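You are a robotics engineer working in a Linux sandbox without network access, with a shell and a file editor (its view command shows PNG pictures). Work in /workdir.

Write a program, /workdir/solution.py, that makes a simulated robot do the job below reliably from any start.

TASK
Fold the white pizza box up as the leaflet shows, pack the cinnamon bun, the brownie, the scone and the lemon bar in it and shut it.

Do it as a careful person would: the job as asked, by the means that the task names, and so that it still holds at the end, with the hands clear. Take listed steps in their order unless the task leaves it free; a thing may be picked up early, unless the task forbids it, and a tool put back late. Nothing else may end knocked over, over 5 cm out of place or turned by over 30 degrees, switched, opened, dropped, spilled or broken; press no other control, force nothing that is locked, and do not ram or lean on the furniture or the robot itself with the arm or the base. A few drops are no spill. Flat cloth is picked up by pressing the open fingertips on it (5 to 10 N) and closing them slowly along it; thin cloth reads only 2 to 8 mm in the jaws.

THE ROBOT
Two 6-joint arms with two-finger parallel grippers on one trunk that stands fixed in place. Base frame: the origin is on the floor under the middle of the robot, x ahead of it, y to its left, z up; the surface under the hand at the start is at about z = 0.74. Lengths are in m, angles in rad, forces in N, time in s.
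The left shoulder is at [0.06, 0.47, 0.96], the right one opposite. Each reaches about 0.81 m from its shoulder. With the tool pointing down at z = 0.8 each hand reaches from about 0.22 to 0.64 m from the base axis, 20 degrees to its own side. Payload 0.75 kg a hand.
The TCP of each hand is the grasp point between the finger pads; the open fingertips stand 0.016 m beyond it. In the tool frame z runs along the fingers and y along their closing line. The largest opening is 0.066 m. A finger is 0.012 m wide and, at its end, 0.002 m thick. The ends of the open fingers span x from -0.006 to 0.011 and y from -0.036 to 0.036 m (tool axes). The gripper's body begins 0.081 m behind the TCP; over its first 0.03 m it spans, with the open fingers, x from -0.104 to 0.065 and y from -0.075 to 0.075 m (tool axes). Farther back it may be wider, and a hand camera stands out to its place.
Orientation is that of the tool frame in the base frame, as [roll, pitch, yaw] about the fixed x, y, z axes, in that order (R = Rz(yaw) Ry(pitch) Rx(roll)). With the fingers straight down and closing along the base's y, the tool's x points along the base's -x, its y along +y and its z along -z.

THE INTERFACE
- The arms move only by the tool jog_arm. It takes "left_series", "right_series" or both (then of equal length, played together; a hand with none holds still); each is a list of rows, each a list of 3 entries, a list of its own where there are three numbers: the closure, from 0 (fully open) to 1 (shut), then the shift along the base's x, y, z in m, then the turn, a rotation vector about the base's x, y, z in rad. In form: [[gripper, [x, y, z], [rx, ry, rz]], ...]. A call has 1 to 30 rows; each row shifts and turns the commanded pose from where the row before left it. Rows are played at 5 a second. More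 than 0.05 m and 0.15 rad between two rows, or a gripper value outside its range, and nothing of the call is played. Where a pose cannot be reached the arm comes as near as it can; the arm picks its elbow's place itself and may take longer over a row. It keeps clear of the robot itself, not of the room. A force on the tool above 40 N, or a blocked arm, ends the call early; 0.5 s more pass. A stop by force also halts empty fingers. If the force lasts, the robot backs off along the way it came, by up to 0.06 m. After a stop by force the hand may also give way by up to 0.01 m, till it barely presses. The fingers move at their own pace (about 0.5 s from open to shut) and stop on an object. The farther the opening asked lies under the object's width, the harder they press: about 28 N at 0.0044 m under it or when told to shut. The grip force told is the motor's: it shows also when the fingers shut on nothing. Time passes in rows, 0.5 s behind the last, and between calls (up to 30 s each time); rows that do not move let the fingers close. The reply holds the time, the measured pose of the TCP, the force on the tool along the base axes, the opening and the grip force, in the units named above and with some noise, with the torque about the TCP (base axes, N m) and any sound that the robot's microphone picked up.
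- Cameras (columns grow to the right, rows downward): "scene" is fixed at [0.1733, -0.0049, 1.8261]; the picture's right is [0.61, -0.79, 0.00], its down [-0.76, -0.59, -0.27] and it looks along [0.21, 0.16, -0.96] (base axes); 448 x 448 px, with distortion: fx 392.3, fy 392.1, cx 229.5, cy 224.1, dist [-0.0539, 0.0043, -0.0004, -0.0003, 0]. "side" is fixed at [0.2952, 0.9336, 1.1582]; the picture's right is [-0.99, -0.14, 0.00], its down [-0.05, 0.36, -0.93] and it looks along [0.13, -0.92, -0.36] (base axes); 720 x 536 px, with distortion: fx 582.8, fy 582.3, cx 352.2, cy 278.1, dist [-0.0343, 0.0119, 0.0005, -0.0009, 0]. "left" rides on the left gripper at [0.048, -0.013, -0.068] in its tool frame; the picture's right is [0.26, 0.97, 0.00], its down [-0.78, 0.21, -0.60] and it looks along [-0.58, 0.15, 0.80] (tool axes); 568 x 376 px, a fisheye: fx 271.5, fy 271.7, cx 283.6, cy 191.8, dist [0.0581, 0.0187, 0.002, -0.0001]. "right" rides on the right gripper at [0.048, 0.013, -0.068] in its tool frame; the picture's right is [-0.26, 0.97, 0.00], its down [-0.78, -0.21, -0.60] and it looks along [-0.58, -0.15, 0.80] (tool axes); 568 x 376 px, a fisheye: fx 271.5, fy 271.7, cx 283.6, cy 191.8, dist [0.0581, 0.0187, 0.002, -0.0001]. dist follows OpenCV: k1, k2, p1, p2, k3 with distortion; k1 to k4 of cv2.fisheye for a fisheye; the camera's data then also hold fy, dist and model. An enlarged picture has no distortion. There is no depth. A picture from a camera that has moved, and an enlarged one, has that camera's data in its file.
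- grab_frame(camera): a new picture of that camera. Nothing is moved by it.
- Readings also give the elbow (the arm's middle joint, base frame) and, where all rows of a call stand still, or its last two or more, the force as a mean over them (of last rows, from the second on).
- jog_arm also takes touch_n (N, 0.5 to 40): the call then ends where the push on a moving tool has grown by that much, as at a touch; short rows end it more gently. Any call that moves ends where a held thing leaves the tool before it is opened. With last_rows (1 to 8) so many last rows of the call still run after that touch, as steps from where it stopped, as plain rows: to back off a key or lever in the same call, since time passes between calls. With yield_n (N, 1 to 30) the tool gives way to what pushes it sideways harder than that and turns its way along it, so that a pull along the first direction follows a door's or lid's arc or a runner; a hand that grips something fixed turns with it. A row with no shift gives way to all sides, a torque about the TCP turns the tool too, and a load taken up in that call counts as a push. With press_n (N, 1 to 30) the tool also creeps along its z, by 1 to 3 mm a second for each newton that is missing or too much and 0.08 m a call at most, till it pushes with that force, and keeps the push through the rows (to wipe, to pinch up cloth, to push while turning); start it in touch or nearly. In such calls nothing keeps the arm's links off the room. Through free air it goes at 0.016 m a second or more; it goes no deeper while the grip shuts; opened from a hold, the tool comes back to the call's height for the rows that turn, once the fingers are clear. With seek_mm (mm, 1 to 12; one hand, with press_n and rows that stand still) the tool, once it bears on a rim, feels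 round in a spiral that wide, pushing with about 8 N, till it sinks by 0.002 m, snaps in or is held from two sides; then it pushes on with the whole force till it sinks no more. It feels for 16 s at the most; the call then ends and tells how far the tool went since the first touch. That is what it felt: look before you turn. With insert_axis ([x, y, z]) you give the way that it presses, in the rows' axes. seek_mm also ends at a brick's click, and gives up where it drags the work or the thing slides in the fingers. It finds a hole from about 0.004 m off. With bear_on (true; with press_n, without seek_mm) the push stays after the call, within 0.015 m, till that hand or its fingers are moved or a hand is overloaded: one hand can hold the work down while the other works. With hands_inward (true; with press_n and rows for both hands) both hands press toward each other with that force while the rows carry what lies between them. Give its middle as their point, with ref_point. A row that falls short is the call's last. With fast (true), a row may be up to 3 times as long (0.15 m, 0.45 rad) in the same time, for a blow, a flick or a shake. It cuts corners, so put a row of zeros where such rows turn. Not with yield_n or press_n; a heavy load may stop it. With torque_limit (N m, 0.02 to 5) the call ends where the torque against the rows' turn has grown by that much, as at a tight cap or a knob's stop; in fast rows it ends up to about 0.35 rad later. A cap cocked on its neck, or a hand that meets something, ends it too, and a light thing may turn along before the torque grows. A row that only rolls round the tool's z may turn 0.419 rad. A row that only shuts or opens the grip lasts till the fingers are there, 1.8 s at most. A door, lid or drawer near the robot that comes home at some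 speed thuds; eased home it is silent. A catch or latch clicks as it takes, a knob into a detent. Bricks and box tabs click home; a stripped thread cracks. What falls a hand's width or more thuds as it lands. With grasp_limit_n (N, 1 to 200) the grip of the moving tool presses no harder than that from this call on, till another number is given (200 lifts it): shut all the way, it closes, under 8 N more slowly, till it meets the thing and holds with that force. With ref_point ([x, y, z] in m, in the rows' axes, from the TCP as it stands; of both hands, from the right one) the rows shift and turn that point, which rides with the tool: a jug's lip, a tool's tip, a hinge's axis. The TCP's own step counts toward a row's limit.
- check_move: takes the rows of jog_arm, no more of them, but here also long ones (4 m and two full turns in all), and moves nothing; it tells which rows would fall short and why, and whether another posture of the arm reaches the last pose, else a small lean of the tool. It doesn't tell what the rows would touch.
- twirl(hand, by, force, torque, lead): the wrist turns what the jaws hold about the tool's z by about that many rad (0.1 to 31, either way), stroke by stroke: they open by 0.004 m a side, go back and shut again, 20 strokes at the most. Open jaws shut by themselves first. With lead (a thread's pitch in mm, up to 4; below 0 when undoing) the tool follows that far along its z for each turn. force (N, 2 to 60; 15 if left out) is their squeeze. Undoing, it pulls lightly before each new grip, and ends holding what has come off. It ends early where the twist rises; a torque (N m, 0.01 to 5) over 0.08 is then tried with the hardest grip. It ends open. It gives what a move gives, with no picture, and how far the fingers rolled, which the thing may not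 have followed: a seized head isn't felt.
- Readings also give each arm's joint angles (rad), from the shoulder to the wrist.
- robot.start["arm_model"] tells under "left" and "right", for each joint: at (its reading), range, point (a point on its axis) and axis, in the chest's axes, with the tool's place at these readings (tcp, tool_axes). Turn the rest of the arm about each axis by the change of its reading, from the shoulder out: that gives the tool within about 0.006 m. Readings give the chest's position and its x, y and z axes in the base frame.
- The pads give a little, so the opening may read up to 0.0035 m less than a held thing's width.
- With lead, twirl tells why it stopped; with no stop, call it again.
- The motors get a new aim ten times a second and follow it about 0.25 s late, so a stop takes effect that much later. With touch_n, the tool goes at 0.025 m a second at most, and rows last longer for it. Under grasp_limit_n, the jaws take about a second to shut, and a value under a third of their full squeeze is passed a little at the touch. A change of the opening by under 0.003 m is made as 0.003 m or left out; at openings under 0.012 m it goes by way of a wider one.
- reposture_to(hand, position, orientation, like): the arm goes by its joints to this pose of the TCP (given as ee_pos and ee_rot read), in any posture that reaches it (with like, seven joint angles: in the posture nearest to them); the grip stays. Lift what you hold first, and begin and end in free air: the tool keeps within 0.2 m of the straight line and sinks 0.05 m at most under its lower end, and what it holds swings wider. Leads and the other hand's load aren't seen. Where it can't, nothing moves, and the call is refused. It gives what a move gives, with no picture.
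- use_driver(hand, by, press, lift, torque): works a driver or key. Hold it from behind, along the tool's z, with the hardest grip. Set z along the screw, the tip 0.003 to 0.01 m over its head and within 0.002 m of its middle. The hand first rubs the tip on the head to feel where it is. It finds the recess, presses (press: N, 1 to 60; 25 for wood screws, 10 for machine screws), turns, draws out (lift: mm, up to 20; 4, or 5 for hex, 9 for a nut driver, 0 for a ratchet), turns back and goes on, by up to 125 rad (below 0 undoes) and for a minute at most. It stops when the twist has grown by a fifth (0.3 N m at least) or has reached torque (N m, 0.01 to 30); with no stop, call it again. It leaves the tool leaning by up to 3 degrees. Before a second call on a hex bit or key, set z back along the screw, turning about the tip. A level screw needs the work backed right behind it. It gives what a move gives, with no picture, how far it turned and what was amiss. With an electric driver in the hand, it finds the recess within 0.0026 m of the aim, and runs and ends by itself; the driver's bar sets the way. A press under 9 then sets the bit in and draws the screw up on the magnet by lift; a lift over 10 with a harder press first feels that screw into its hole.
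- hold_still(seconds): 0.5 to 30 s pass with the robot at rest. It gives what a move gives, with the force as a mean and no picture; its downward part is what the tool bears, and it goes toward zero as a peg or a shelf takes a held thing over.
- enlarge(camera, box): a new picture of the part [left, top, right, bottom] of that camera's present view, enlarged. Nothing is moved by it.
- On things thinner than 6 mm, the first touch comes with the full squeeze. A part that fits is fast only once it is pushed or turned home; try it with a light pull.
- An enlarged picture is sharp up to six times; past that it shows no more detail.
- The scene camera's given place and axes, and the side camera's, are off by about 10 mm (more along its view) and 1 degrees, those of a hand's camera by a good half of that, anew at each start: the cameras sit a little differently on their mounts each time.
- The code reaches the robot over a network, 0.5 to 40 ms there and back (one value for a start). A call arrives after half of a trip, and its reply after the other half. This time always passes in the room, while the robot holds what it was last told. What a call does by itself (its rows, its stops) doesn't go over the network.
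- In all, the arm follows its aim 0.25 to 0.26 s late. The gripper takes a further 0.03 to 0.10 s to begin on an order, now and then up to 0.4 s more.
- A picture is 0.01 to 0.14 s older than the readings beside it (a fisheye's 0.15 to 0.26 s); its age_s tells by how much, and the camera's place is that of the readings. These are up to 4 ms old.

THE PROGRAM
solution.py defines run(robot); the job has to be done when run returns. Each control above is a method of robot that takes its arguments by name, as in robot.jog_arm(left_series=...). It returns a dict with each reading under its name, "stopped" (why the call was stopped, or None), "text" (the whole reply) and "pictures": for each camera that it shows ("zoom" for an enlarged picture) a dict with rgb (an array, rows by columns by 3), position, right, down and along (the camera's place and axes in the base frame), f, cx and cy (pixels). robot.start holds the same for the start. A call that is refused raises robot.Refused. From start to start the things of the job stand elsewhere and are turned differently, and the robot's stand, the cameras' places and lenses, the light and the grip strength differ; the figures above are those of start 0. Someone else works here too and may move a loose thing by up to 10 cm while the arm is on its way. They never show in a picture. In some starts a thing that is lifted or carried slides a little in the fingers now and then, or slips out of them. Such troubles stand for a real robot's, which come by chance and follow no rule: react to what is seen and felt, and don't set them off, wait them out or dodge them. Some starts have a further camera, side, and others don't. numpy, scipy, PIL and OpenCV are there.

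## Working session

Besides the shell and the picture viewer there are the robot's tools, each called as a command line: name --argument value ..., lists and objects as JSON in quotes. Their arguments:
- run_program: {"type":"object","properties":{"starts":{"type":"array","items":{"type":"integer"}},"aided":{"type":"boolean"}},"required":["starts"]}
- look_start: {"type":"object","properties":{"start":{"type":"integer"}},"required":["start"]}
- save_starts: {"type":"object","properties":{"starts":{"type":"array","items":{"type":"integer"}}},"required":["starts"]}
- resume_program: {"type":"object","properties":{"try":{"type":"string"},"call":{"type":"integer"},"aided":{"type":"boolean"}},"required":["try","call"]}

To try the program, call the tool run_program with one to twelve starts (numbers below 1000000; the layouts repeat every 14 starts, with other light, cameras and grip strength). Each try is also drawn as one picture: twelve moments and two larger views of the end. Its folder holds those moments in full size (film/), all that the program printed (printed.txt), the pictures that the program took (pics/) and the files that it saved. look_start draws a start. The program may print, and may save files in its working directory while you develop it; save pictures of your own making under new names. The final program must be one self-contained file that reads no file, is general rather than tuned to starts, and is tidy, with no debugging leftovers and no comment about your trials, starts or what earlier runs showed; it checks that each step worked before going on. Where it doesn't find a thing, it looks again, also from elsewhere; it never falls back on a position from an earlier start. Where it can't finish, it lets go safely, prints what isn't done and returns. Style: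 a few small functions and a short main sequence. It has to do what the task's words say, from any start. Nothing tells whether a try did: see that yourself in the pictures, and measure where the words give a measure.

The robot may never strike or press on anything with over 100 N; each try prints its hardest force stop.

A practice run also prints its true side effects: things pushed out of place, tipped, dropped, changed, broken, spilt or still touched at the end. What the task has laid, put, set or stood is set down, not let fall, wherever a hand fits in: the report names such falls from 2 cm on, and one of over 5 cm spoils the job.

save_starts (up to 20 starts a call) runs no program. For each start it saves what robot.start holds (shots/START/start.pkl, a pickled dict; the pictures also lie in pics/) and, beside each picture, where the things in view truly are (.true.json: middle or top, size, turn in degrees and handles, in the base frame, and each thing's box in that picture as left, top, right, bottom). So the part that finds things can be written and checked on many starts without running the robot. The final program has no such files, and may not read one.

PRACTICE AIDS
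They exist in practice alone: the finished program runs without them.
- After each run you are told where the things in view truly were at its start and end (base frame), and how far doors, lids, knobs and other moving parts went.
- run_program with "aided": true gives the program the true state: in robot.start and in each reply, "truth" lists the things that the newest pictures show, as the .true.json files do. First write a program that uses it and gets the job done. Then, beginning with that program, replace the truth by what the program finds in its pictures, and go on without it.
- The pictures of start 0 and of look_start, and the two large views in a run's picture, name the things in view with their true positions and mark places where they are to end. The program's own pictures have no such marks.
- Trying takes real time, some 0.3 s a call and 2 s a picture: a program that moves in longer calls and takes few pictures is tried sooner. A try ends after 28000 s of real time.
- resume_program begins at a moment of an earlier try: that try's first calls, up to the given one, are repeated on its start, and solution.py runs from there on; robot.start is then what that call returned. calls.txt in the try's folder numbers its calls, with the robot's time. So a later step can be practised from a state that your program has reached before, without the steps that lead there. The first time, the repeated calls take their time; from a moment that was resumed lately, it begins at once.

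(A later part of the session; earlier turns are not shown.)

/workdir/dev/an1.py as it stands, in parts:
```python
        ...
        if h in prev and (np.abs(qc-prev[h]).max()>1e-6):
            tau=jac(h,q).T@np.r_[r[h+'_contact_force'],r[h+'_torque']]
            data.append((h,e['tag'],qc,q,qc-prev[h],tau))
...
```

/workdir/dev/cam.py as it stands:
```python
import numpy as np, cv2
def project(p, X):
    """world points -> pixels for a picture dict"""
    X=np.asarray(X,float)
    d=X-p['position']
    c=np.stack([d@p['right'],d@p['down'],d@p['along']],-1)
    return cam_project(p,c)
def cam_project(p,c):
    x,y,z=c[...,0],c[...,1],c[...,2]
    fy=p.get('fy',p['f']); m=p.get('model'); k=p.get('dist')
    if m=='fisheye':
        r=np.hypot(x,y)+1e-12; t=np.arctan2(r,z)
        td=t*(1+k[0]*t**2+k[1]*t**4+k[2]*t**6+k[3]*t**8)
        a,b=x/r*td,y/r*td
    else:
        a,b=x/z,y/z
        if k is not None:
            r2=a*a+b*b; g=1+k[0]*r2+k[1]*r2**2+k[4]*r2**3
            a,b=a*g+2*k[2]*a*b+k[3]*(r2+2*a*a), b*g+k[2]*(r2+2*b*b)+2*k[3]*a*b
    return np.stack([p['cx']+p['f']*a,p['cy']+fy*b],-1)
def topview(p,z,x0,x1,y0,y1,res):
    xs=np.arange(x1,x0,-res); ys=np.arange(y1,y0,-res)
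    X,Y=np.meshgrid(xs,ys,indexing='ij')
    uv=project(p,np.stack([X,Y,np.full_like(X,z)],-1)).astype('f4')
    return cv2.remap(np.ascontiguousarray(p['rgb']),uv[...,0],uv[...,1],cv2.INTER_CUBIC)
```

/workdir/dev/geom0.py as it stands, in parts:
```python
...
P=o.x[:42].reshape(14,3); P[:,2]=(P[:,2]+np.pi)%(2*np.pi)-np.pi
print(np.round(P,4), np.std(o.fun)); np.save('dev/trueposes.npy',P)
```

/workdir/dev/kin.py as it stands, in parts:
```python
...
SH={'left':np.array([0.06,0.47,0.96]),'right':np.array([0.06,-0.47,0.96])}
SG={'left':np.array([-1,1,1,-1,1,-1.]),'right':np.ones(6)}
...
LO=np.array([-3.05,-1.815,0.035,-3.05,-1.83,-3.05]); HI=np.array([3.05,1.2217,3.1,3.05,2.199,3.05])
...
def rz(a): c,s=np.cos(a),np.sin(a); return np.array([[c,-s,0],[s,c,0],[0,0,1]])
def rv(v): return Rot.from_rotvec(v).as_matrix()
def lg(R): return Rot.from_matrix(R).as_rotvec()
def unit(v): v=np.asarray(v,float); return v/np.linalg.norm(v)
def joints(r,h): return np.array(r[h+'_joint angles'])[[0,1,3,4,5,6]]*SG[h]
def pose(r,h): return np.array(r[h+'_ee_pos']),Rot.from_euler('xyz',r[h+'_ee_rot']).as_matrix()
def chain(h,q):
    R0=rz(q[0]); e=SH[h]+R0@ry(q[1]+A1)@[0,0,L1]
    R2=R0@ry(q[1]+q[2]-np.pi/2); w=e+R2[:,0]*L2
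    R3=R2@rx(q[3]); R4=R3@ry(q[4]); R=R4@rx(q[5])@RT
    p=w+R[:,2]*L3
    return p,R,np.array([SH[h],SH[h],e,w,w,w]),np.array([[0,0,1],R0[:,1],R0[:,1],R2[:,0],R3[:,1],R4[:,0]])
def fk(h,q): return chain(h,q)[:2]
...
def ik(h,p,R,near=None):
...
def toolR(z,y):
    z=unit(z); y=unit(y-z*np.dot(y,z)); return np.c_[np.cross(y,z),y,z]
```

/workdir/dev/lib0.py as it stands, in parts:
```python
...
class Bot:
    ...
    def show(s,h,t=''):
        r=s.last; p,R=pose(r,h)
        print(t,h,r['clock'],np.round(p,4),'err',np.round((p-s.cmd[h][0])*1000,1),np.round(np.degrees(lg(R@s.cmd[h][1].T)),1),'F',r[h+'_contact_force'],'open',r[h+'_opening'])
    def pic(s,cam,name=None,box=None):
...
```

View /workdir/tmp/m.png

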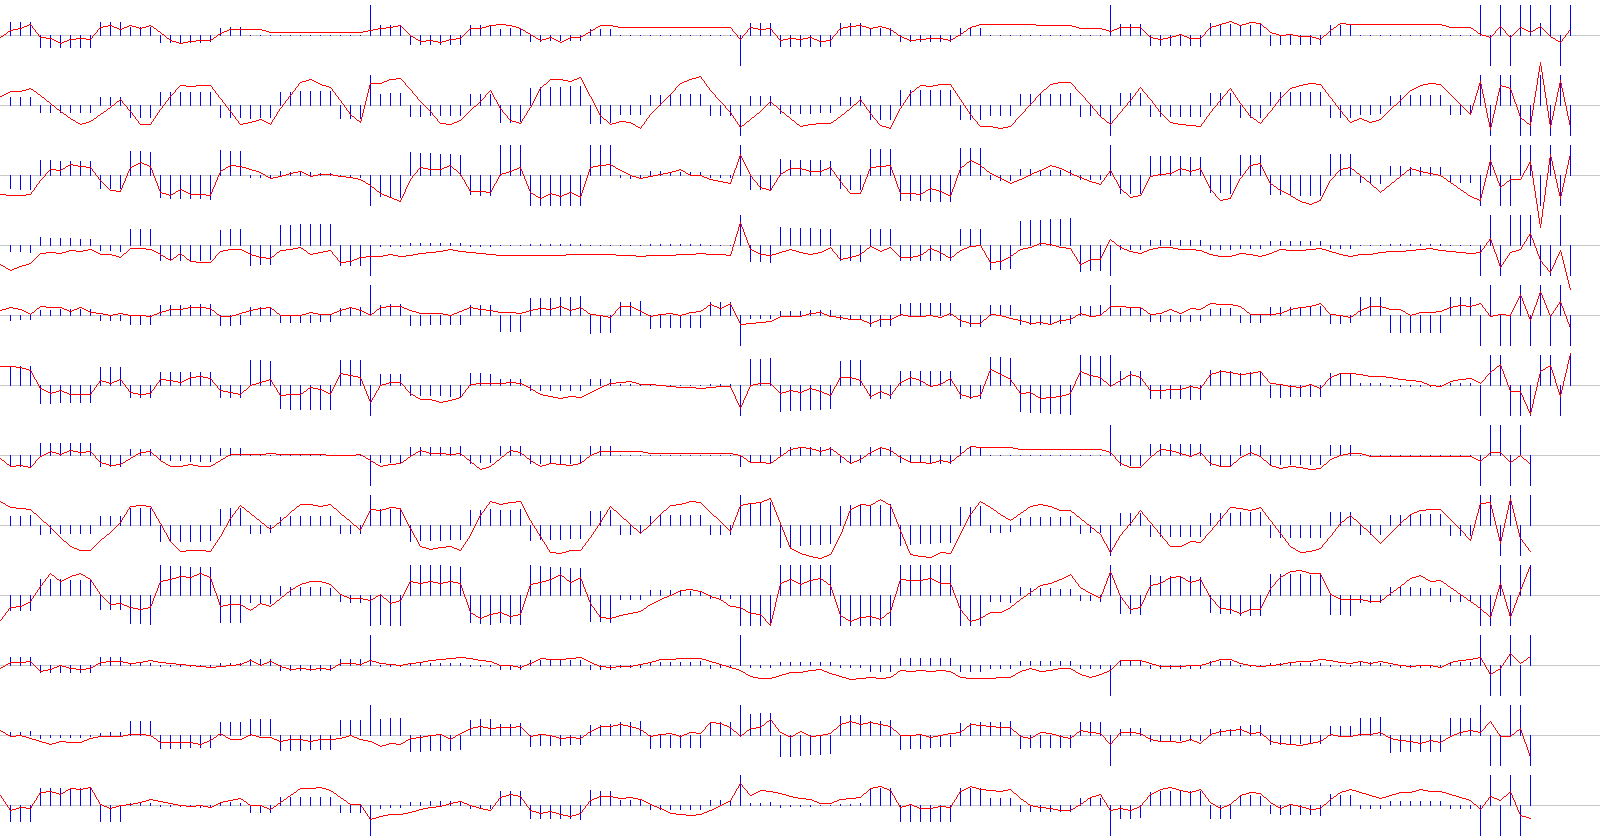

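```bash
cd /workdir; cat > dev/blank.py <<'EOF'
import numpy as np, cv2
from cam import *
from kin import *
HALF=np.array([(0,187.2),(24,187.2),(27,190.3),(57,190.3),(60,187.2),(70.8,187.2),(73.9,142),(73.9,132.6),(78.1,132.6),(78.1,81.6),(79.6,81.6),(79.6,136.9),(115.6,136.9),(125.9,117),(125.9,78.3),(127.7,78.3),(127.7,-78.3),(125.6,-78.3),(125.6,-116.5),(115.4,-136.4),(79.8,-136.4),(79.8,-81.6),(76.6,-81.6),(76.6,-132.5),(72.6,-132.5),(72.6,-138.2),(80,-140),(88.5,-145.5),(96,-153.7),(105.5,-167.5),(114.8,-185.7),(114.8,-260.2),(72.6,-277),(72.6,-284),(66.8,-284.5),(55,-325.8),(0,-325.8)])/1000
SLOT=np.array([(23.7,71.7),(23.7,76),(60.2,76),(60.2,71.7),(23.7,71.7)])/1000
def edge_points(step=0.004,minlen=0.008):
    P=[];N=[];ID=[]
    for k,(poly,sg) in enumerate(((HALF,1),(SLOT,-1))):
        for i,(a,b) in enumerate(zip(poly[:-1],poly[1:])):
            L=np.linalg.norm(b-a)
            if L<minlen: continue
            if k==0 and i in (8,10,20,22): continue
            t=(b-a)/L; n=sg*np.array([-t[1],t[0]])
            m=max(1,int((L-0.003)/step))
            for u in (np.arange(m)+0.5)/m:
                p=a+t*(0.0015+u*(L-0.003))
                for s in (1,-1): P.append([s*p[0],p[1],0.003]); N.append([s*n[0],n[1],0]); ID.append(100*k+i)
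    return np.array(P),np.array(N),np.array(ID)
def sample(im,uv):
    sh=uv.shape[:-1]; uv=uv.reshape(-1,sh[-1],2).astype('f4')
    return cv2.remap(im,uv[...,0],uv[...,1],cv2.INTER_LINEAR,borderValue=np.nan).reshape(sh+im.shape[2:])
def find_edges(blue,uv,n,reach):
    """bright -> darker step along n"""
    s=np.arange(-reach-3,reach+3.01,0.5)
    v=sample(blue,uv[:,None]+s[None,:,None]*n[:,None])
    g=v[:,:-2]-v[:,2:]; s=s[1:-1]
    g=np.nan_to_num(g)
    sc=g*np.exp(-0.5*(s/(reach*1.0))**2); sc[:,:5]=0; sc[:,-5:]=0
    k=np.clip(sc.argmax(1),5,len(s)-6); i=np.arange(len(k))
    a,b,c=g[i,k-1],g[i,k],g[i,k+1]
    off=s[k]+0.5*np.clip(0.5*(a-c)/(a-2*b+c-1e-6),-1,1)
    inner=v[i,k+1-5]; outer=v[i,k+1+5]
    return off,np.nan_to_num(inner),np.nan_to_num(outer),b
EOF
cat > dev/an3.py <<'EOF'
import sys; sys.path.append('dev')
from blank import *
import pickle,glob
from scipy.optimize import least_squares
np.set_printoptions(linewidth=200,suppress=True,precision=1)
bp=np.load('dev/trueposes.npy')[1]
P,N,ID=edge_points(); Rb=rz(bp[2]); W=P@Rb.T+[bp[0],bp[1],0.74]; NW=N@Rb.T
def fit(p):
    blue=cv2.GaussianBlur(p['rgb'][...,2].astype('f4'),(0,0),0.7)
    C0=np.c_[p['right'],p['down'],p['along']]; C0=Rot.from_matrix(C0).as_matrix()
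    pr=lambda x,X: cam_project(p,(X-p['position']-x[:3])@(rv(x[3:])@C0))
    white=np.percentile(blue,90)
    best=None
    # coarse search over rotation
    S=[]
    bl=cv2.GaussianBlur(np.clip((blue/white-0.6)*4,0,1),(0,0),2.5)
    for a in np.arange(-8,8.1,1):
        for b in np.arange(-8,8.1,1):
          for c in (-4,0,4):
            x=np.r_[0,0,0,C0@np.radians([a,b,c])]
            u=pr(x,W[::3]);n=pr(x,W[::3]+NW[::3]*1e-3)-u; n/=np.linalg.norm(n,axis=1)[:,None]
            v=sample(bl,np.stack([u-5*n,u+5*n],1)); S.append((np.nansum(v[:,0]-v[:,1]),x))
    x=max(S,key=lambda s:s[0])[1]
    for reach in (14,10,6,4,3,2):
        Wv=W.copy(); side=np.sum((p['position']+x[:3]-W)*NW,1)>0
        u=pr(x,Wv);n=pr(x,Wv+NW*1e-3)-u; t=pr(x,Wv+np.cross(NW,[0,0,1])*1e-3)-u
        n2=np.c_[-t[:,1],t[:,0]]; n2*=np.sign(np.sum(n*n2,1))[:,None]; n=n2/np.linalg.norm(n2,axis=1)[:,None]
        off,inner,outer,g=find_edges(blue,u,n,reach)
        ok=(inner>0.7*white)&(inner-outer>0.12*white)&(outer>0.2*white)
        tgt=u+n*off[:,None]
        o=least_squares(lambda x:np.r_[np.sum((pr(x,Wv[ok])-tgt[ok])*n[ok],1),x[:3]*30,x[3:]*3],x,loss='cauchy',f_scale=reach/5)
        x=o.x
    r=o.fun[:-6]
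    im=cv2.resize(p['rgb'][:,:,::-1],None,fx=2,fy=2)
    for q,k in zip(pr(x,W),ok):
        if np.abs(q).max()<2000: cv2.circle(im,(int(q[0]*2+.5),int(q[1]*2+.5)),1,(0,0,255) if k else (255,0,0),-1)
    return x,C0,ok.sum(),np.median(np.abs(r)),im,ID[ok],r
out=[];ims=[]
for f in sorted(glob.glob('runs/004_start1/0*_[lr]*.pkl')):
    p,e,_=pickle.load(open(f,'rb')); h='left' if 'left' in f else 'right'
    x,C0,n,r,im,ids,rs=fit(p); tp,R=pose(e['r'],h); tip=tp+0.016*R[:,2]
    dt=x[:3]+(rv(x[3:])-np.eye(3))@(tip-p['position'])
    print(f[-14:],n,'%.2f'%r,'dcam',x[:3]*1000,'rot',np.degrees(x[3:]),'rot tool',np.degrees(R.T@x[3:]),'dtip',dt*1000,'mount',R.T@(p['position']-tp)*1000)
    out.append((h,e['r'],p['position']+x[:3],rv(x[3:])@C0,n,r,{k:v for k,v in p.items() if k!='rgb'})); ims.append(cv2.resize(im,None,fx=0.7,fy=0.7,interpolation=cv2.INTER_AREA))
pickle.dump(out,open('tmp/cal.pkl','wb'))
cv2.imwrite('tmp/m2.png',np.vstack([np.hstack(ims[0:2]),np.hstack(ims[18:20])]))
EOF
python3 dev/an3.py
```

```text
1/002_left.pkl 167 0.42 dcam [ 6.6  7.1 -1.7] rot [-2.8  2.  -4.3] rot tool [-2.  -4.9  1.3] dtip [-0.1  1.2 -0.1] mount [ 47.2 -11.8 -68.7]
1/003_left.pkl 139 0.14 dcam [-10.3 -10.6  -9.7] rot [-0.7 -4.8 -1.6] rot tool [-1.8 -4.4  1.8] dtip [ -4.4 -13.2  -4.7] mount [ 47.8 -13.5 -68.3]
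1/004_left.pkl 163 0.13 dcam [-15.3 -17.   -4.6] rot [-1.2 -2.2 -4.1] rot tool [ 3.  -2.3  3. ] dtip [-16.8 -23.8  -0.6] mount [ 47.  -12.9 -68.2]
1/005_left.pkl 232 0.12 dcam [ -6.5 -11.7  -4.2] rot [ 0.  -4.8 -1.6] rot tool [-4.3 -1.2  2.3] dtip [ -2.3 -12.8  -1. ] mount [ 46.8 -12.5 -68.3]
1/006_left.pkl 135 0.15 dcam [ -9.5  -9.  -11.1] rot [ 2.  -3.8 -0.6] rot tool [-3.  -1.1  2.9] dtip [-6.5 -7.6 -9.9] mount [ 47.6 -13.6 -68.2]
1/007_left.pkl 244 0.17 dcam [ -5.6 -13.6  -2. ] rot [-1.1 -4.8 -2.1] rot tool [-4.4  2.2  1.9] dtip [ -0.1 -15.   -1.7] mount [ 47.1 -12.7 -68.4]
1/008_left.pkl 148 0.09 dcam [-7.9 -9.3 -4.4] rot [ 0.7 -4.4 -0.1] rot tool [-1.7  3.2  2.6] dtip [-4.5 -8.7 -7.7] mount [ 46.9 -12.  -68.1]
1/009_left.pkl 123 0.11 dcam [-13.2 -11.1  -8.3] rot [ 0.3 -4.4 -0.7] rot tool [-1.9 -3.1  2.5] dtip [ -8.6 -11.4  -4.3] mount [ 47.4 -13.4 -68.3]
1/010_left.pkl 102 0.13 dcam [ -9.7 -12.8  -7.2] rot [-0.5 -4.  -2.1] rot tool [ 2.4 -3.3  2.2] dtip [ -2.9 -15.3  -4.2] mount [ 47.8 -12.7 -68.4]
1/011_left.pkl 137 0.12 dcam [-11.1 -15.6  -3.2] rot [-0.9 -3.4 -2.7] rot tool [ 3.3 -1.   2.8] dtip [ -5.2 -19.3  -0.6] mount [ 47.9 -13.  -68.3]
1/012_left.pkl 138 0.11 dcam [-11.5 -14.   -8.1] rot [ 0.  -4.9 -1.3] rot tool [ 0.8 -4.4  2.4] dtip [ -5.9 -15.6  -1.9] mount [ 47.7 -13.3 -68.2]
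1/013_left.pkl 188 0.14 dcam [-13.5  -8.9 -12. ] rot [ 3.5 -3.4 -0.7] rot tool [-3.9 -1.7  2.4] dtip [ -9.8  -5.1 -12.4] mount [ 47.8 -13.5 -67.7]
1/014_left.pkl 58 0.10 dcam [-10.9 -20.6  -3.2] rot [-1.4 -2.  -3.9] rot tool [4.2 0.2 1.8] dtip [ -5.7 -26.3  -2.1] mount [ 47.7 -12.9 -68.7]
1/015_left.pkl 95 0.11 dcam [-10.5 -14.8  -4.4] rot [ 0.1 -3.7 -2.2] rot tool [ 2.3 -2.   3.1] dtip [ -4.8 -16.9  -0.7] mount [ 48.2 -13.  -68.1]
1/016_left.pkl 112 0.15 dcam [-10.7 -18.    0.9] rot [-1.6 -3.7 -3. ] rot tool [2.6 3.5 2.6] dtip [ -2.8 -20.6  -0. ] mount [ 48.  -12.1 -68.1]
1/017_left.pkl 112 0.09 dcam [ -8.  -17.6   1.1] rot [-1.1 -4.  -2.3] rot tool [2.8 3.3 1.9] dtip [ -0.3 -19.3   0.3] mount [ 47.8 -12.5 -68.7]
/018_right.pkl 145 0.11 dcam [16.7 -8.2 -8. ] rot [-0.   1.7 -1.9] rot tool [0.5 1.4 2.1] dtip [ 15.3 -10.8 -10.3] mount [ 48.2  12.5 -68.5]
/019_right.pkl 143 0.13 dcam [11.7  3.1 -4. ] rot [ 1.2  2.5 -1.4] rot tool [-2.3 -0.5  2.1] dtip [10.3  3.9 -3.8] mount [ 47.8  13.1 -68.4]
/020_right.pkl 94 0.13 dcam [15.2 -7.9 -6.8] rot [ 1.4  2.2 -1. ] rot tool [-1.   1.7  1.9] dtip [12.3 -6.6 -8. ] mount [ 48.1  12.2 -68.5]
/021_right.pkl 208 0.19 dcam [ 3.3  2.7 -8.5] rot [ 0.6  2.3 -1.9] rot tool [-2.  -0.9  2.1] dtip [ 1.9  3.2 -8.3] mount [ 47.7  13.  -68.2]
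/022_right.pkl 184 0.11 dcam [9.1 5.3 3.1] rot [ 2.2  1.6 -1.6] rot tool [-0.2 -2.4  2.1] dtip [10.9  6.2  6.4] mount [ 47.4  13.4 -68.2]
/023_right.pkl 89 0.15 dcam [15.5 -5.8 -7.3] rot [ 0.7  1.2 -1.7] rot tool [-0.4  0.2  2.1] dtip [14.6 -6.5 -8.1] mount [ 48.2  12.2 -68.5]
/024_right.pkl 129 0.13 dcam [14.4 -2.2 -7.3] rot [ 0.   1.5 -2.6] rot tool [-0.4  1.6  2.6] dtip [14.5 -5.4 -9.1] mount [ 48.3  12.6 -68.4]
/025_right.pkl 79 0.44 dcam [-62.6  17.  -26.7] rot [ -5.2 -20.4  -6.5] rot tool [  2.2 -21.6   3.5] dtip [-38.8   3.3  -2.9] mount [ 48.   12.3 -68. ]
/026_right.pkl 151 0.15 dcam [ 6.7  2.5 -7. ] rot [ 0.7  2.6 -1. ] rot tool [-2.5 -0.9  1.1] dtip [ 3.8  3.4 -6.7] mount [ 47.8  13.1 -68.2]
/027_right.pkl 107 0.17 dcam [13.3 -6.6 -7. ] rot [ 1.6  1.7 -1.1] rot tool [-1.4  1.4  1.7] dtip [11.1 -4.7 -7.3] mount [ 48.1  12.5 -68.4]
/028_right.pkl 142 0.11 dcam [10.1  2.2 -3.5] rot [ 0.7  2.3 -1.1] rot tool [-2.  -0.1  1.8] dtip [ 8.6  2.6 -3.8] mount [ 48.1  12.9 -68.4]
/029_right.pkl 188 0.16 dcam [10.4  4.6 -3.6] rot [ 1.4  1.6 -1.9] rot tool [-1.7 -0.6  2.3] dtip [10.4  5.1 -3.2] mount [ 48.3  12.7 -68.2]
/030_right.pkl 115 0.18 dcam [ 10.3 -12.8  -8.2] rot [ 1.9  2.5 -1.7] rot tool [0.8 2.1 2.7] dtip [  5.8 -10.2  -9.3] mount [ 47.5  11.7 -68.3]
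/031_right.pkl 134 0.21 dcam [ 12.2 -10.6  -6.6] rot [ 1.7  2.3 -1.5] rot tool [-0.3  2.2  2.4] dtip [ 8.4 -8.9 -8.2] mount [ 47.5  12.1 -68.6]
/032_right.pkl 144 0.09 dcam [  8.7 -15.2  -9. ] rot [ 0.4  2.3 -1.5] rot tool [1.8 1.  1.8] dtip [  4.2 -15.1 -10.1] mount [ 47.3  11.8 -68.6]
/033_right.pkl 187 0.17 dcam [ 5.4  7.2 -0.6] rot [ 1.7  1.9 -1.9] rot tool [-0.5 -2.   2.4] dtip [6.4 8.7 1.9] mount [ 47.7  13.1 -68.1]
```

```bash
cd /workdir; cat > dev/an4.py <<'EOF'
import sys; sys.path.append('dev')
from kin import *
import pickle
from scipy.optimize import least_squares
np.set_printoptions(linewidth=200,suppress=True,precision=1)
C=pickle.load(open(sys.argv[1] if len(sys.argv)>1 else 'tmp/cal.pkl','rb'))
def grav(h,q):
    p,R,P,A=chain(h,q); e,w=P[2],P[3]
    pts=[(SH[h]+e)/2,(e+w)/2,w+R[:,2]*0.1-R[:,0]*0.02]; up=[2,4,6]; ms=[0.8,0.9,0.85]
    t=np.zeros(6)
    for c,u,m in zip(pts,up,ms): t[:u]-=np.cross(A[:u],c-P[:u])[:,2]*m*9.81
    return t
for h in SH:
    s=1 if h=='right' else -1
    mp=np.array([0.048,0.013*s,-0.068]); 
    D=[c for c in C if c[0]==h and c[5]<0.3]
    MR=Rot.from_matrix([pose(c[1],h)[1].T@np.c_[c[6]['right'],c[6]['down'],c[6]['along']] for c in D]).mean().as_matrix()
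    print(h,np.round(MR.T,4).tolist())
    Q=[ik(h,c[6]['position']-np.c_[c[6]['right'],c[6]['down'],c[6]['along']]@MR.T@mp,Rot.from_matrix(np.c_[c[6]['right'],c[6]['down'],c[6]['along']]@MR.T).as_matrix()) for c in D]
    print('mount',np.mean([fk(h,joints(c[1],h))[1].T@(c[6]['position']-fk(h,joints(c[1],h))[0]) for c in D],0)*1000)
    G=[grav(h,q) for q in Q]
    def res(x,use):
        x=x*use; r=[]
        for c,q,g in zip(D,Q,G):
            p,R=fk(h,q+x[:6]+x[12:18]*g+x[18:24]*np.tanh(g/0.03)+x[30:36]*q)
            p=SH[h]+rv(x[27:30])@(p-SH[h])+x[24:27]; R=rv(x[27:30])@R
            cp=p+R@(mp+x[6:9]); cR=R@rv(x[9:12])@MR
            d=lg(c[3]@cR.T)
            r.append(np.r_[c[2]-cp+np.cross(d,p-cp),d*0.1])
        return np.array(r)
    for name,idx in (('off+mount',range(12)),('+grav',range(18)),('+backlash',[*range(12),*range(18,24)]),('+base',[*range(12),*range(24,30)]),('+gain',[*range(12),*range(30,36)]),('grav+base',[*range(18),*range(24,30)]),('all',range(36))):
        use=np.zeros(36); use[list(idx)]=1
        o=least_squares(lambda x:np.r_[res(x,use).ravel(),x*np.r_[[0.01]*6,[0.1]*3,[0.05]*3,[0.02]*12,[0.05]*12]],np.zeros(36))
        r=res(o.x,use)*1000
        print(name,'rms',np.sqrt((r**2).mean(0)),[ (o.x[i:i+6]*1000).round(1).tolist() for i in range(0,36,6) if use[i]])
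        if name=='+grav': print(np.c_[r,np.array(Q)])
EOF
python3 dev/an4.py
```

```text
left [[0.2549, 0.967, -0.0004], [-0.7761, 0.2044, -0.5966], [-0.5768, 0.1524, 0.8026]]
mount [ 47.6 -12.9 -68.2]
off+mount rms [1.4 1.1 0.5 0.6 1.  0.6] [[-40.4, 0.8, 7.6, 67.4, -57.1, -42.2], [2.3, -0.3, 3.3, -9.1, -3.8, -1.8]]
+grav rms [1.4 1.  0.4 0.7 1.  0.5] [[-40.6, -8.6, 1.6, 67.4, -57.4, -42.2], [2.1, -0.2, 4.4, -9.2, -4.4, -1.8], [-0.0, 0.7, 2.5, 11.6, -2.4, -12.5]]
[[ 0.2 -0.3 -0.6  0.1 -0.3  0.1 -1.   0.8  1.2  0.1  1.  -0.5]
 [ 2.  -0.5 -0.5  1.1 -1.1  0.4 -1.1  0.5  1.6  0.9  0.5 -1.3]
 [-2.6 -0.5  0.8  1.4 -0.6  0.8 -0.8  0.4  1.7  0.   0.8  0.5]
 [ 2.3  0.3 -0.5 -0.2 -0.5 -0.3 -0.8  0.7  1.5 -0.9  0.6  0.4]
 [-1.7 -1.9 -0.1  1.4 -1.1  0.8 -1.   0.4  1.7  0.2  0.9  1.2]
 [ 1.3  0.8  0.3  0.4 -1.4  0.6 -0.9  0.7  1.3 -0.7  0.7  2. ]
 [-0.2  0.5  0.6  0.3 -0.5  0.5 -1.   0.8  1.3 -0.3  0.7 -0.3]
 [-1.5 -2.  -0.8 -0.3 -0.2  0.3 -0.9  0.4  1.8  0.1  0.8 -1.4]
 [-1.1 -1.  -0.1 -0.1 -0.5  0.2 -0.9  0.4  1.9  0.2  0.6 -1.7]
 [-0.3  1.6 -0.2  0.2 -1.6  0.1 -0.9  0.7  1.2  0.1  0.9 -0.9]
 [-1.3 -0.9  0.3 -0.3 -1.   0.4 -0.6  0.5  1.8 -1.   0.7  0.3]
 [ 0.2  0.5 -0.1  0.8 -0.3  0.9 -0.9  0.7  1.6  0.9  0.9 -2.3]
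 [-0.8  0.5  0.  -0.1 -0.6  0.1 -0.7  0.5  1.8 -0.1  0.5 -1.3]
 [-0.6 -0.1 -0.1 -0.2 -1.7  0.2 -0.9  0.5  1.7  0.3  0.7 -3. ]
 [ 0.8  1.3  0.3 -0.1 -1.2  0.6 -0.9  0.6  1.4  0.3  0.9 -3. ]]
+backlash rms [1.4 0.9 0.5 0.6 1.1 0.5] [[-40.4, 1.3, 5.6, 67.7, -55.4, -42.5], [2.5, -0.2, 3.0, -9.3, -2.3, -1.8], [0.0, 0.3, 1.4, -1.4, -3.4, 0.1]]
+base rms [0.8 0.4 0.5 0.2 0.3 0.3] [[-19.2, 10.6, -9.9, 66.1, -52.0, -25.4], [2.2, -0.5, 3.1, -5.8, 3.2, -1.0], [-11.5, -3.7, -1.2, 1.9, -5.9, -0.8]]
+gain rms [1.3 1.  0.4 0.7 0.9 0.6] [[-46.4, -2.1, 15.2, 67.3, -61.0, -41.1], [2.1, -0.3, 3.7, -9.3, -4.0, -1.7], [-6.7, 1.7, -3.3, -1.9, 2.2, 1.5]]
grav+base rms [0.8 0.4 0.5 0.2 0.4 0.3] [[-19.0, 7.3, -14.2, 66.3, -53.0, -25.0], [2.1, -0.5, 3.6, -6.0, 2.7, -1.0], [-0.0, 0.1, 2.2, 2.3, -0.2, -1.6], [-11.4, -4.1, -1.1, 1.6, -5.3, -0.8]]
all rms [0.8 0.4 0.5 0.2 0.4 0.3] [[-24.9, 5.3, -13.2, 65.5, -55.0, -25.1], [2.1, -0.5, 3.3, -6.2, 3.2, -1.0], [0.0, 0.4, 1.4, -1.0, 4.4, 1.1], [-0.0, 1.3, -3.3, -1.0, -1.2, -0.2], [-11.6, -3.1, -0.3, 5.4, -2.9, -1.0], [-6.1, -2.7, 0.6, -1.2, 1.5, 0.8]]
right [[-0.257, 0.9664, 0.0], [-0.7755, -0.2062, -0.5967], [-0.5767, -0.1534, 0.8024]]
mount [ 47.9  12.6 -68.3]
off+mount rms [0.7 0.6 1.  0.4 0.7 0.2] [[-27.3, 1.9, -3.7, 48.3, 21.0, -16.2], [-8.2, -3.2, 8.4, 0.9, -0.8, -0.5]]
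+grav rms [0.7 0.6 0.9 0.4 0.7 0.2] [[-27.1, 10.1, -21.1, 47.5, 21.0, -16.0], [-8.1, -3.1, 8.0, 1.1, -0.1, -0.5], [0.0, -0.9, 4.8, -4.8, -7.6, -1.3]]
[[-0.6 -1.3 -1.8  0.3 -1.1  0.3  1.1  0.5  1.5 -0.3  0.8  1.1]
 [ 1.2  0.4  0.1 -0.3  0.6  0.2  0.8  0.8  1.2  0.3  1.  -0.6]
 [ 0.8  0.5 -0.7 -0.1  0.  -0.1  0.7  0.9  0.9  0.4  1.   0.8]
 [-0.4  0.2  0.8 -0.2 -0.1  0.2  0.8  0.4  1.7 -0.1  0.9 -1. ]
 [ 0.2 -1.2  0.3 -0.3  0.6  0.   0.5  0.6  1.6  0.9  0.9 -1.6]
 [-0.9  0.8 -0.9 -0.6 -1.6 -0.3  0.8  0.9  1.1  0.4  0.7  0.7]
 [ 0.7 -0.4 -1.8  0.3 -0.6  0.2  1.   0.4  1.9 -0.5  0.6  0.4]
 [ 0.4  0.4  0.9 -0.5 -0.2  0.1  0.9  0.7  1.   0.   1.4 -0.8]
 [ 0.2  0.5 -1.  -0.2 -0.3 -0.   0.7  0.8  1.1  0.6  1.   0.7]
 [-0.4 -0.1  1.2 -0.5 -0.1 -0.1  0.9  0.8  1.   0.2  1.1 -0.5]
 [-1.1  0.3  0.5 -0.5 -0.5 -0.2  0.6  0.3  1.9  0.6  0.9 -0.4]
 [ 1.1  0.3  0.2  0.6  0.9 -0.3  0.6  0.6  1.4  0.4  0.8  1.5]
 [ 0.4  0.1  0.9  0.6  0.3  0.   0.7  0.5  1.5  0.3  0.8  1.1]
 [-0.5 -0.6  0.3  0.2 -0.5  0.3  1.   0.6  1.3 -0.1  1.   2.2]
 [-0.1  0.6  0.8 -0.5  0.5 -0.1  0.6  0.6  1.6  0.6  0.9 -1.6]]
+backlash rms [0.7 0.6 1.  0.4 0.7 0.2] [[-27.4, 1.7, -2.9, 48.2, 21.0, -16.9], [-8.1, -3.2, 8.3, 1.3, -0.5, -0.5], [-0.0, 0.4, -0.7, -0.9, -0.6, 0.8]]
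+base rms [0.6 0.6 0.8 0.4 0.6 0.3] [[-19.3, 5.2, 1.8, 49.3, 22.8, -8.5], [-8.2, -3.0, 5.9, -1.1, -1.3, -0.2], [3.6, -0.8, -4.3, 2.7, -12.2, -0.8]]
+gain rms [0.6 0.6 1.  0.5 0.6 0.2] [[-29.6, 2.6, -8.2, 47.0, 21.5, -15.4], [-8.2, -3.2, 8.5, 0.7, -1.3, -0.4], [3.2, 0.1, 2.2, 2.0, 1.5, -0.7]]
grav+base rms [0.7 0.5 0.8 0.4 0.6 0.3] [[-19.3, -4.7, -7.5, 49.1, 23.7, -8.7], [-8.1, -2.9, 5.1, -0.5, -0.7, -0.2], [-0.0, 0.2, 4.1, -2.7, -8.1, 3.1], [4.6, 0.1, -6.2, 1.0, -9.6, -0.8]]
all rms [0.6 0.5 0.7 0.4 0.6 0.3] [[-21.5, -1.2, -30.7, 48.6, 27.8, -9.5], [-8.4, -2.9, 6.2, -0.9, -2.0, -0.3], [-0.0, -0.0, 8.0, 14.1, -6.4, -4.5], [0.0, -0.3, -7.7, -0.9, 0.4, 5.0], [3.4, -0.6, -6.0, 2.6, -10.7, -0.9], [1.8, 4.4, 6.5, 2.8, 0.0, -3.2]]
```

```bash
cd /workdir; cat >> dev/cam.py <<'EOF'
def cam_rays(p,uv):
    uv=np.asarray(uv,float); k=p.get('dist')
    a=(uv[...,0]-p['cx'])/p['f']; b=(uv[...,1]-p['cy'])/p.get('fy',p['f'])
    if p.get('model')=='fisheye':
        td=np.hypot(a,b)+1e-12; t=td.copy()
        for _ in range(20): t=td/(1+k[0]*t**2+k[1]*t**4+k[2]*t**6+k[3]*t**8)
        return np.stack([a/td*np.sin(t),b/td*np.sin(t),np.cos(t)],-1)
    x,y=a,b
    if k is not None:
        for _ in range(10):
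            r2=x*x+y*y; g=1+k[0]*r2+k[1]*r2**2; x,y=a/g,b/g
    return np.stack([x,y,np.ones_like(x)],-1)
EOF
cat > dev/an5.py <<'EOF'
import sys; sys.path.append('dev')
from kin import *
from cam import *
import pickle,glob
np.set_printoptions(linewidth=200,suppress=True,precision=1)
out=[]
for h,s,dp,dr in (('right',1,[-8.2,-3.0,5.9],[-1.1,-1.3,-0.2]),('left',-1,[2.2,-0.5,3.1],[-5.8,3.2,-1.0])):
    ims=[pickle.load(open(f,'rb'))[0] for f in glob.glob(f'runs/004_start1/0*_{h}.pkl')]
    im=np.percentile([p['rgb'] for p in ims],80,axis=0).astype('u1'); p=ims[0]
    MR=np.array([[-0.2565*s,0.9665,0],[-0.7757,-0.2058*s,-0.5966],[-0.5767,-0.1531*s,0.8025]]).T
    MR=rv(np.array(dr)/1000)@MR; mp=np.array([0.0478,0.0127*s,-0.0682])+np.array(dp)/1000
    row=[]
    for sy in (1,-1):
        X,Z=np.meshgrid(np.arange(-0.04,0.045,0.0002),np.arange(-0.06,0.025,0.0002))
        uv=cam_project(p,(np.stack([X,sy*(0.033+0.0*(0.016-Z)),Z],-1)-mp)@MR).astype('f4')
        v=cv2.remap(im,uv[...,0],uv[...,1],cv2.INTER_CUBIC); v=(255*(v/255.)**0.6).astype('u1')[:,:,::-1].copy()
        for x in range(-40,45,10): cv2.line(v,((x+40)*5,0),((x+40)*5,500),(0,0,255) if x==0 else (255,0,0))
        for z in range(-60,25,10): cv2.line(v,(0,(z+60)*5),(500,(z+60)*5),(0,0,255) if z==0 else (255,0,0))
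        row.append(v)
    out+=row
cv2.imwrite('tmp/m.png',np.hstack(out))
EOF
python3 dev/an5.py
```

```text
(no output)
```

View /workdir/tmp/m.png

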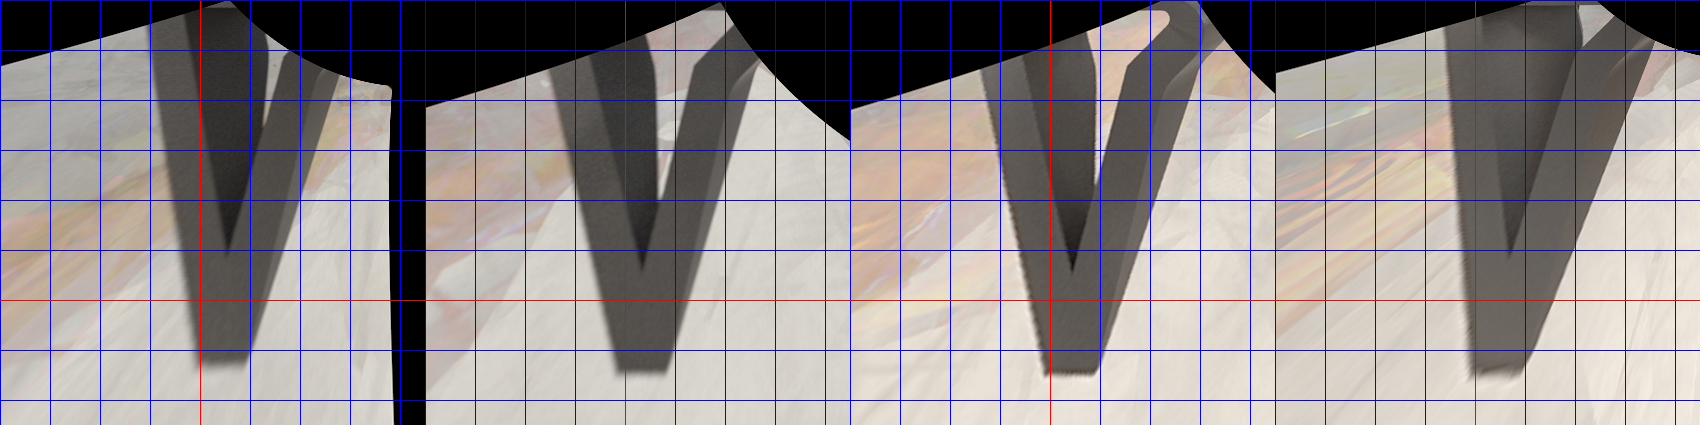

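```bash
cd /workdir; cat > dev/lib1.py <<'EOF'
import numpy as np, cv2, pickle, time
from kin import *
from cam import *
np.set_printoptions(linewidth=200,suppress=True,precision=1)
H=('left','right')
FRIC=np.array([3,14,11,4,3,7])*1e-3; SAG=np.array([0,2.7,2.5,15,11,0])*1e-3
CAL1={'left':([-19.2,10.6,-9.9,66.1,-52.0,-25.4],[-11.5,-3.7,-1.2,1.9,-5.9,-0.8]),'right':([-19.3,5.2,1.8,49.3,22.8,-8.5],[3.6,-0.8,-4.3,2.7,-12.2,-0.8])}
def grav(h,q):
    p,R,P,A=chain(h,q); e,w=P[2],P[3]; t=np.zeros(6)
    for c,u,m in zip([(SH[h]+e)/2,(e+w)/2,w+R[:,2]*0.1-R[:,0]*0.02],[2,4,6],[0.8,0.9,0.85]): t[:u]+=np.cross(A[:u],c-P[:u])[:,2]*m*9.81
    return t
def tipof(op,side=0): return np.array([0.004,side*op/2,0.016])
def fingers(op):
    P=[]
    for s in (1,-1):
        for z,x0,x1,y0,y1 in ((0.016,-0.0015,0.0095,0,0.0015),(-0.035,-0.012,0.026,0.005,0.023),(-0.055,-0.016,0.033,0.007,0.028)):
            P+=[[x,s*(op/2+y),z] for x in (x0,x1) for y in (y0,y1)]
    return np.array(P)
class Arm:
    def __init__(s,h,r):
        s.h=h; s.off=np.array(CAL1[h][0])/1e3; s.base=np.array(CAL1[h][1])/1e3
        s.q=joints(r,h); s.des=s.q.copy(); s.cmd=pose(r,h); s.dir=np.zeros(6); s.op=r[h+'_opening']; s.bias=np.zeros(6)
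    def true(s,q=None):
        p,R=fk(s.h,(s.q if q is None else q)+s.off); B=rv(s.base[3:])
        return SH[s.h]+B@(p-SH[s.h])+s.base[:3],B@R
    def solve(s,P,R):
        B=rv(s.base[3:]); q=ik(s.h,SH[s.h]+B.T@(P-s.base[:3]-SH[s.h]),B.T@R)
        if q is None: raise Exception('unreachable %s %s'%(s.h,P))
        q=q-s.off
        if (q<LO).any() or (q>HI).any(): raise Exception('limit %s %s'%(s.h,q))
        return q
    def rows(s,Q,ops):
        out=[]; prev=s.des
        for q,op in zip(Q,ops):
            s.dir=np.clip(s.dir+(q-prev)/0.001,-1,1); prev=q
            p,R=fk(s.h,q+FRIC*s.dir+SAG*grav(s.h,q)+s.bias)
            d=p-s.cmd[0]; t=lg(R@s.cmd[1].T); n=int(max(np.linalg.norm(d)/0.049,np.linalg.norm(t)/0.147))+1
            out+=[[float(np.clip(1-op/0.066,0,1)),(d/n).tolist(),(t/n).tolist()]]*n
            s.cmd=(p,R)
        s.des=prev; s.op=ops[-1]
        return out
    def line(s,way,v,w):
        p,R=s.true(s.des); op=s.op; Q=[];O=[]
        for P,S,o in way:
            t=lg(S@R.T); n=max(1,int(np.ceil(max(np.linalg.norm(P-p)/(v*0.2),np.linalg.norm(t)/(w*0.2),abs(o-op)/0.025)-1e-6)))
            for u in np.arange(1,n+1)/n: Q.append(s.solve(p+u*(P-p),rv(u*t)@R)); O.append(op+u*(o-op))
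            p,R,op=P,S,o
        return s.rows(Q,O)
    def swing(s,P,R,op):
        q=s.solve(P,R); d=q-s.des; n=int(max(np.abs(d).max()/0.11,np.linalg.norm(P-s.true(s.des)[0])/0.035))+2
        return s.rows([s.des+u*d for u in np.arange(1,n+1)/n],[op]*n)
class Bot:
    def __init__(s,robot,resume=None):
        s.r=robot; s.last=robot.start; s.log=[]; s.n=0; s.calls=0
        s.a={h:Arm(h,s.last) for h in H}; s.L,s.R=s.a['left'],s.a['right']
        if resume:
            s.a,s.fixed=pickle.load(open(resume,'rb')); s.L,s.R=s.a['left'],s.a['right']
        else: s.fixed={c:robot.start['pictures'][c] for c in ('scene','side')}
    def mark(s,name): pickle.dump((s.a,s.fixed),open(name+'.state','wb')); print('MARK',name,'call',s.calls)
    def note(s,r,tag=''):
        s.last=r; s.calls+=1
        for h,a in s.a.items(): a.q=joints(r,h)
        s.log.append(dict(tag=tag,cmd={h:a.cmd for h,a in s.a.items()},des={h:a.des for h,a in s.a.items()},dir={h:a.dir for h,a in s.a.items()},r={k:v for k,v in r.items() if k!='pictures'}))
        for l in r['text'].split('\n'):
            if not l.startswith(('clock','left_','right_','chest','left joints','right joints')): print('  >>',l)
    def sync(s,h,q):
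        a=s.a[h]; p,R=fk(h,q)
        r=s.r.reposture_to(hand=h,position=p.tolist(),orientation=Rot.from_matrix(R).as_euler('xyz').tolist(),like=np.insert(q*SG[h],2,0).tolist())
        a.cmd=(p,R); s.note(r,'sync'); a.des=a.q.copy()
    def play(s,kw={},tag='',**rows):
        n=max(map(len,rows.values()))
        for h in rows: rows[h]+=[[rows[h][-1][0],[0,0,0],[0,0,0]]]*(n-len(rows[h]))
        for i in range(0,n,30):
            r=s.r.jog_arm(**{h+'_series':x[i:i+30] for h,x in rows.items()},**kw); s.note(r,tag)
            if r['stopped']: print('STOP',r['stopped']); break
        return r
    def go(s,v=0.1,w=0.6,kw={},tag='',**ways): return s.play(kw,tag,**{h:s.a[h].line(x,v,w) for h,x in ways.items()})
    def swing(s,**ways): return s.play({},'swing',**{h:s.a[h].swing(*x) for h,x in ways.items()})
    def show(s,h,t='',side=0):
        r=s.last; a=s.a[h]; p,R=a.true(); P,S=a.true(a.des); k=tipof(a.op,side)
        print(t,h[0],r['clock'],'tip',(p+R@k-[0.3897,0.0061,0.74])*1000,'low %.1f'%((p[2]+(fingers(a.op)@R[2]).min()-0.74)*1000),'err',(p+R@k-P-S@k)*1000,'eq',((a.q-a.des)*1000).round().astype(int),'F',r[h+'_contact_force'],'op',r[h+'_opening'])
    def pic(s,cam,name=None,box=None):
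        r=s.r.enlarge(camera=cam,box=[int(b) for b in box]) if box is not None else s.r.grab_frame(camera=cam)
        p=r['pictures']['zoom' if box is not None else cam]; s.calls+=1
        s.n+=1; name=name or '%03d_%s'%(s.n,cam)
        cv2.imwrite('z'+name+'.png',p['rgb'][:,:,::-1])
        pickle.dump((p,s.log[-1] if s.log else None,r.get('truth')),open(name+'.pkl','wb'))
        s.truth=r.get('truth')
        if s.truth:
            print('   T%d'%s.n,' '.join('%s=%d'%(''.join(w[0] for w in t['name'].split()[3:]),t['now']) if 'now' in t else 'BOX%s,%d,%d'%(t['centre'],t['yaw'],t['tilt']) for t in s.truth if t['name'].startswith('white') and 'inside' not in t['name']))
        return p,r
    def zoom(s,cam,X,size,name=None):
        p=s.fixed[cam]; hh,ww=p['rgb'].shape[:2]
        u,v=project(p,X); a=size*p['f']/np.linalg.norm(np.array(X)-p['position'])/2; b=a*hh/ww
        u=np.clip(u,a,ww-a); v=np.clip(v,b,hh-b)
        return s.pic(cam,name,[u-a,v-b,u+a,v+b])
    def save(s): pickle.dump(s.log,open('log.pkl','wb'))
    def park(s):
        for h in H: s.sync(h,np.array([0.5*(1 if h=='right' else -1),-0.1,1.7,0,1.3,0]))
O=np.array([0.3897,0.0061,0.74])
def at(X,lean,close,op=0.0,side=0,low=False):
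    """fingertip at X (mm, box frame); lean: tool's pointing angle towards +X,+Y in degrees; close: tool y"""
    z=unit([np.tan(np.radians(lean[0])),np.tan(np.radians(lean[1])),-1]); R=toolR(z,np.array(close,float))
    P=O+np.array(X)/1000-R@tipof(op,side)
    if low: P[2]=O[2]+X[2]/1000-(fingers(op)@R[2]).min()
    return P,R,op
EOF
cat > dev/mont.py <<'EOF'
import sys,glob,cv2,numpy as np
fs=sorted(glob.glob(sys.argv[1]+'/z*.png')); cols=int(sys.argv[2]); w=int(sys.argv[3])
if len(sys.argv)>4: fs=[fs[i] for i in eval(sys.argv[4]) if i<len(fs)]
ims=[]
for f in fs:
    im=cv2.imread(f); k=min(w/im.shape[1],w*0.75/im.shape[0]); im=cv2.resize(im,None,fx=k,fy=k,interpolation=cv2.INTER_AREA)
    c=np.zeros((int(w*0.75)+1,w+1,3),'u1'); c[:im.shape[0],:im.shape[1]]=im
    cv2.putText(c,f.split('/')[-1][1:-4],(3,14),0,0.5,(0,0,255),1); ims.append(c)
ims+=[ims[0]*0]*(-len(ims)%cols)
cv2.imwrite('/workdir/tmp/m.png',np.vstack([np.hstack(ims[i:i+cols]) for i in range(0,len(ims),cols)]))
EOF
cat > solution.py <<'EOF'
import sys; sys.path.append('/workdir/dev')
from lib1 import *
def run(robot):
    b=Bot(robot); b.park()
    hl=lambda z:at([10,45,z],(20,-40),[-1,0,0] if 0 else [1,0.5,0],0,0,True)
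    op=0.066
    f=lambda x,z,t=10:at([x,-30,z],(t,25),[-1,0,0],op,1,True)
    b.swing(left=hl(40),right=f(-140,40)); b.show('left'); b.show('right','',1); print(b.L.q,b.R.q)
    for z in (10,6,3,0,-3,-6):
        b.go(left=[hl(z)],v=0.05); b.show('left','z%d'%z)
    for z in (10,5,2,0,-2):
        b.go(right=[f(-136,z)],v=0.05); b.show('right','z%d'%z,1)
    b.mark('m1')
    look=lambda:b.zoom('side',O+[-0.06,0,0.04],0.26)
    look()
    for x in (-131,-128,-126,-124):
        b.go(right=[f(x,-1)],v=0.05); b.show('right','x%d'%x,1)
    look()
    for th,r in ((5,47),(10,46),(20,44),(35,42),(50,40),(70,40),(90,40)):
        t=np.radians(th)
        b.go(right=[f(-76.6-r*np.cos(t),r*np.sin(t)-1)],v=0.04); b.show('right','th%d'%th,1); look()
    b.go(right=[f(-120,40),f(-120,70)],v=0.05); look()
    robot.hold_still(seconds=5); look(); b.show('left')
    b.save()
EOF
python3 - <<'EOF'
import sys; sys.path.append('/workdir/dev')
from lib1 import *
import pickle
st=pickle.load(open('/workdir/shots/1/start.pkl','rb'))
L=Arm('left',st);R=Arm('right',st)
np.set_printoptions(precision=2)
print(L.solve(*at([10,45,0],(20,-40),[1,0.5,0],0,0,True)[:2]))
for c in (1,-1): print(R.solve(*at([-136,-30,0],(10,25),[c,0,0],0.066,-c,True)[:2]))
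EOF
```

```text
[-0.75  0.69  1.85 -1.96  0.33  2.19]
[1.1  0.58 1.9  0.27 0.19 2.4 ]
[ 1.11  0.58  1.87  0.22  0.21 -0.69]
```

```bash
cd /workdir; python3 - <<'EOF'
import sys; sys.path.append('/workdir/dev')
from lib1 import *
import pickle
st=pickle.load(open('/workdir/shots/1/start.pkl','rb'))
L=Arm('left',st);R=Arm('right',st)
np.set_printoptions(precision=2)
for c in ([0,1,0],[-1,1,0],[0,-1,0],[1,0,0]): 
    P,S,_=at([20,55,0],(15,-20),c,0,0,True); print(L.solve(P,S), -S[:,0])
for c in (1,-1): 
    P,S,_=at([-136,-40,0],(10,10),[c,0,0],0.066,-c,True); print(R.solve(P,S),-S[:,0])
EOF
sed -i 's/hl=lambda z:.*/hl=lambda z:at([30,60,z],(15,-20),[-1,1.5,0],0,0,True)/; s/at(\[x,-30,z\],(t,25)/at([x,-60,z],(t,10)/' solution.py; grep -n "lambda" solution.py
```

```text
[-0.8   0.7   1.64 -0.21  0.44 -0.63] [0.97 0.   0.26]
[-0.8   0.7   1.65 -0.22  0.43 -1.46] [ 0.71  0.71 -0.07]
[-0.81  0.69  1.66 -0.2   0.42  2.5 ] [-0.97 -0.   -0.26]
[-0.81  0.7   1.64 -0.2   0.44  0.83] [-0.   -0.94  0.34]
[ 1.15  0.62  1.73 -0.18  0.55  2.83] [-0.   -0.98 -0.17]
[ 1.16  0.63  1.69 -0.18  0.57 -0.3 ] [0.   0.98 0.17]
5:    hl=lambda z:at([30,60,z],(15,-20),[-1,1.5,0],0,0,True)
7:    f=lambda x,z,t=10:at([x,-60,z],(t,10),[-1,0,0],op,1,True)
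14:    look=lambda:b.zoom('side',O+[-0.06,0,0.04],0.26)
```

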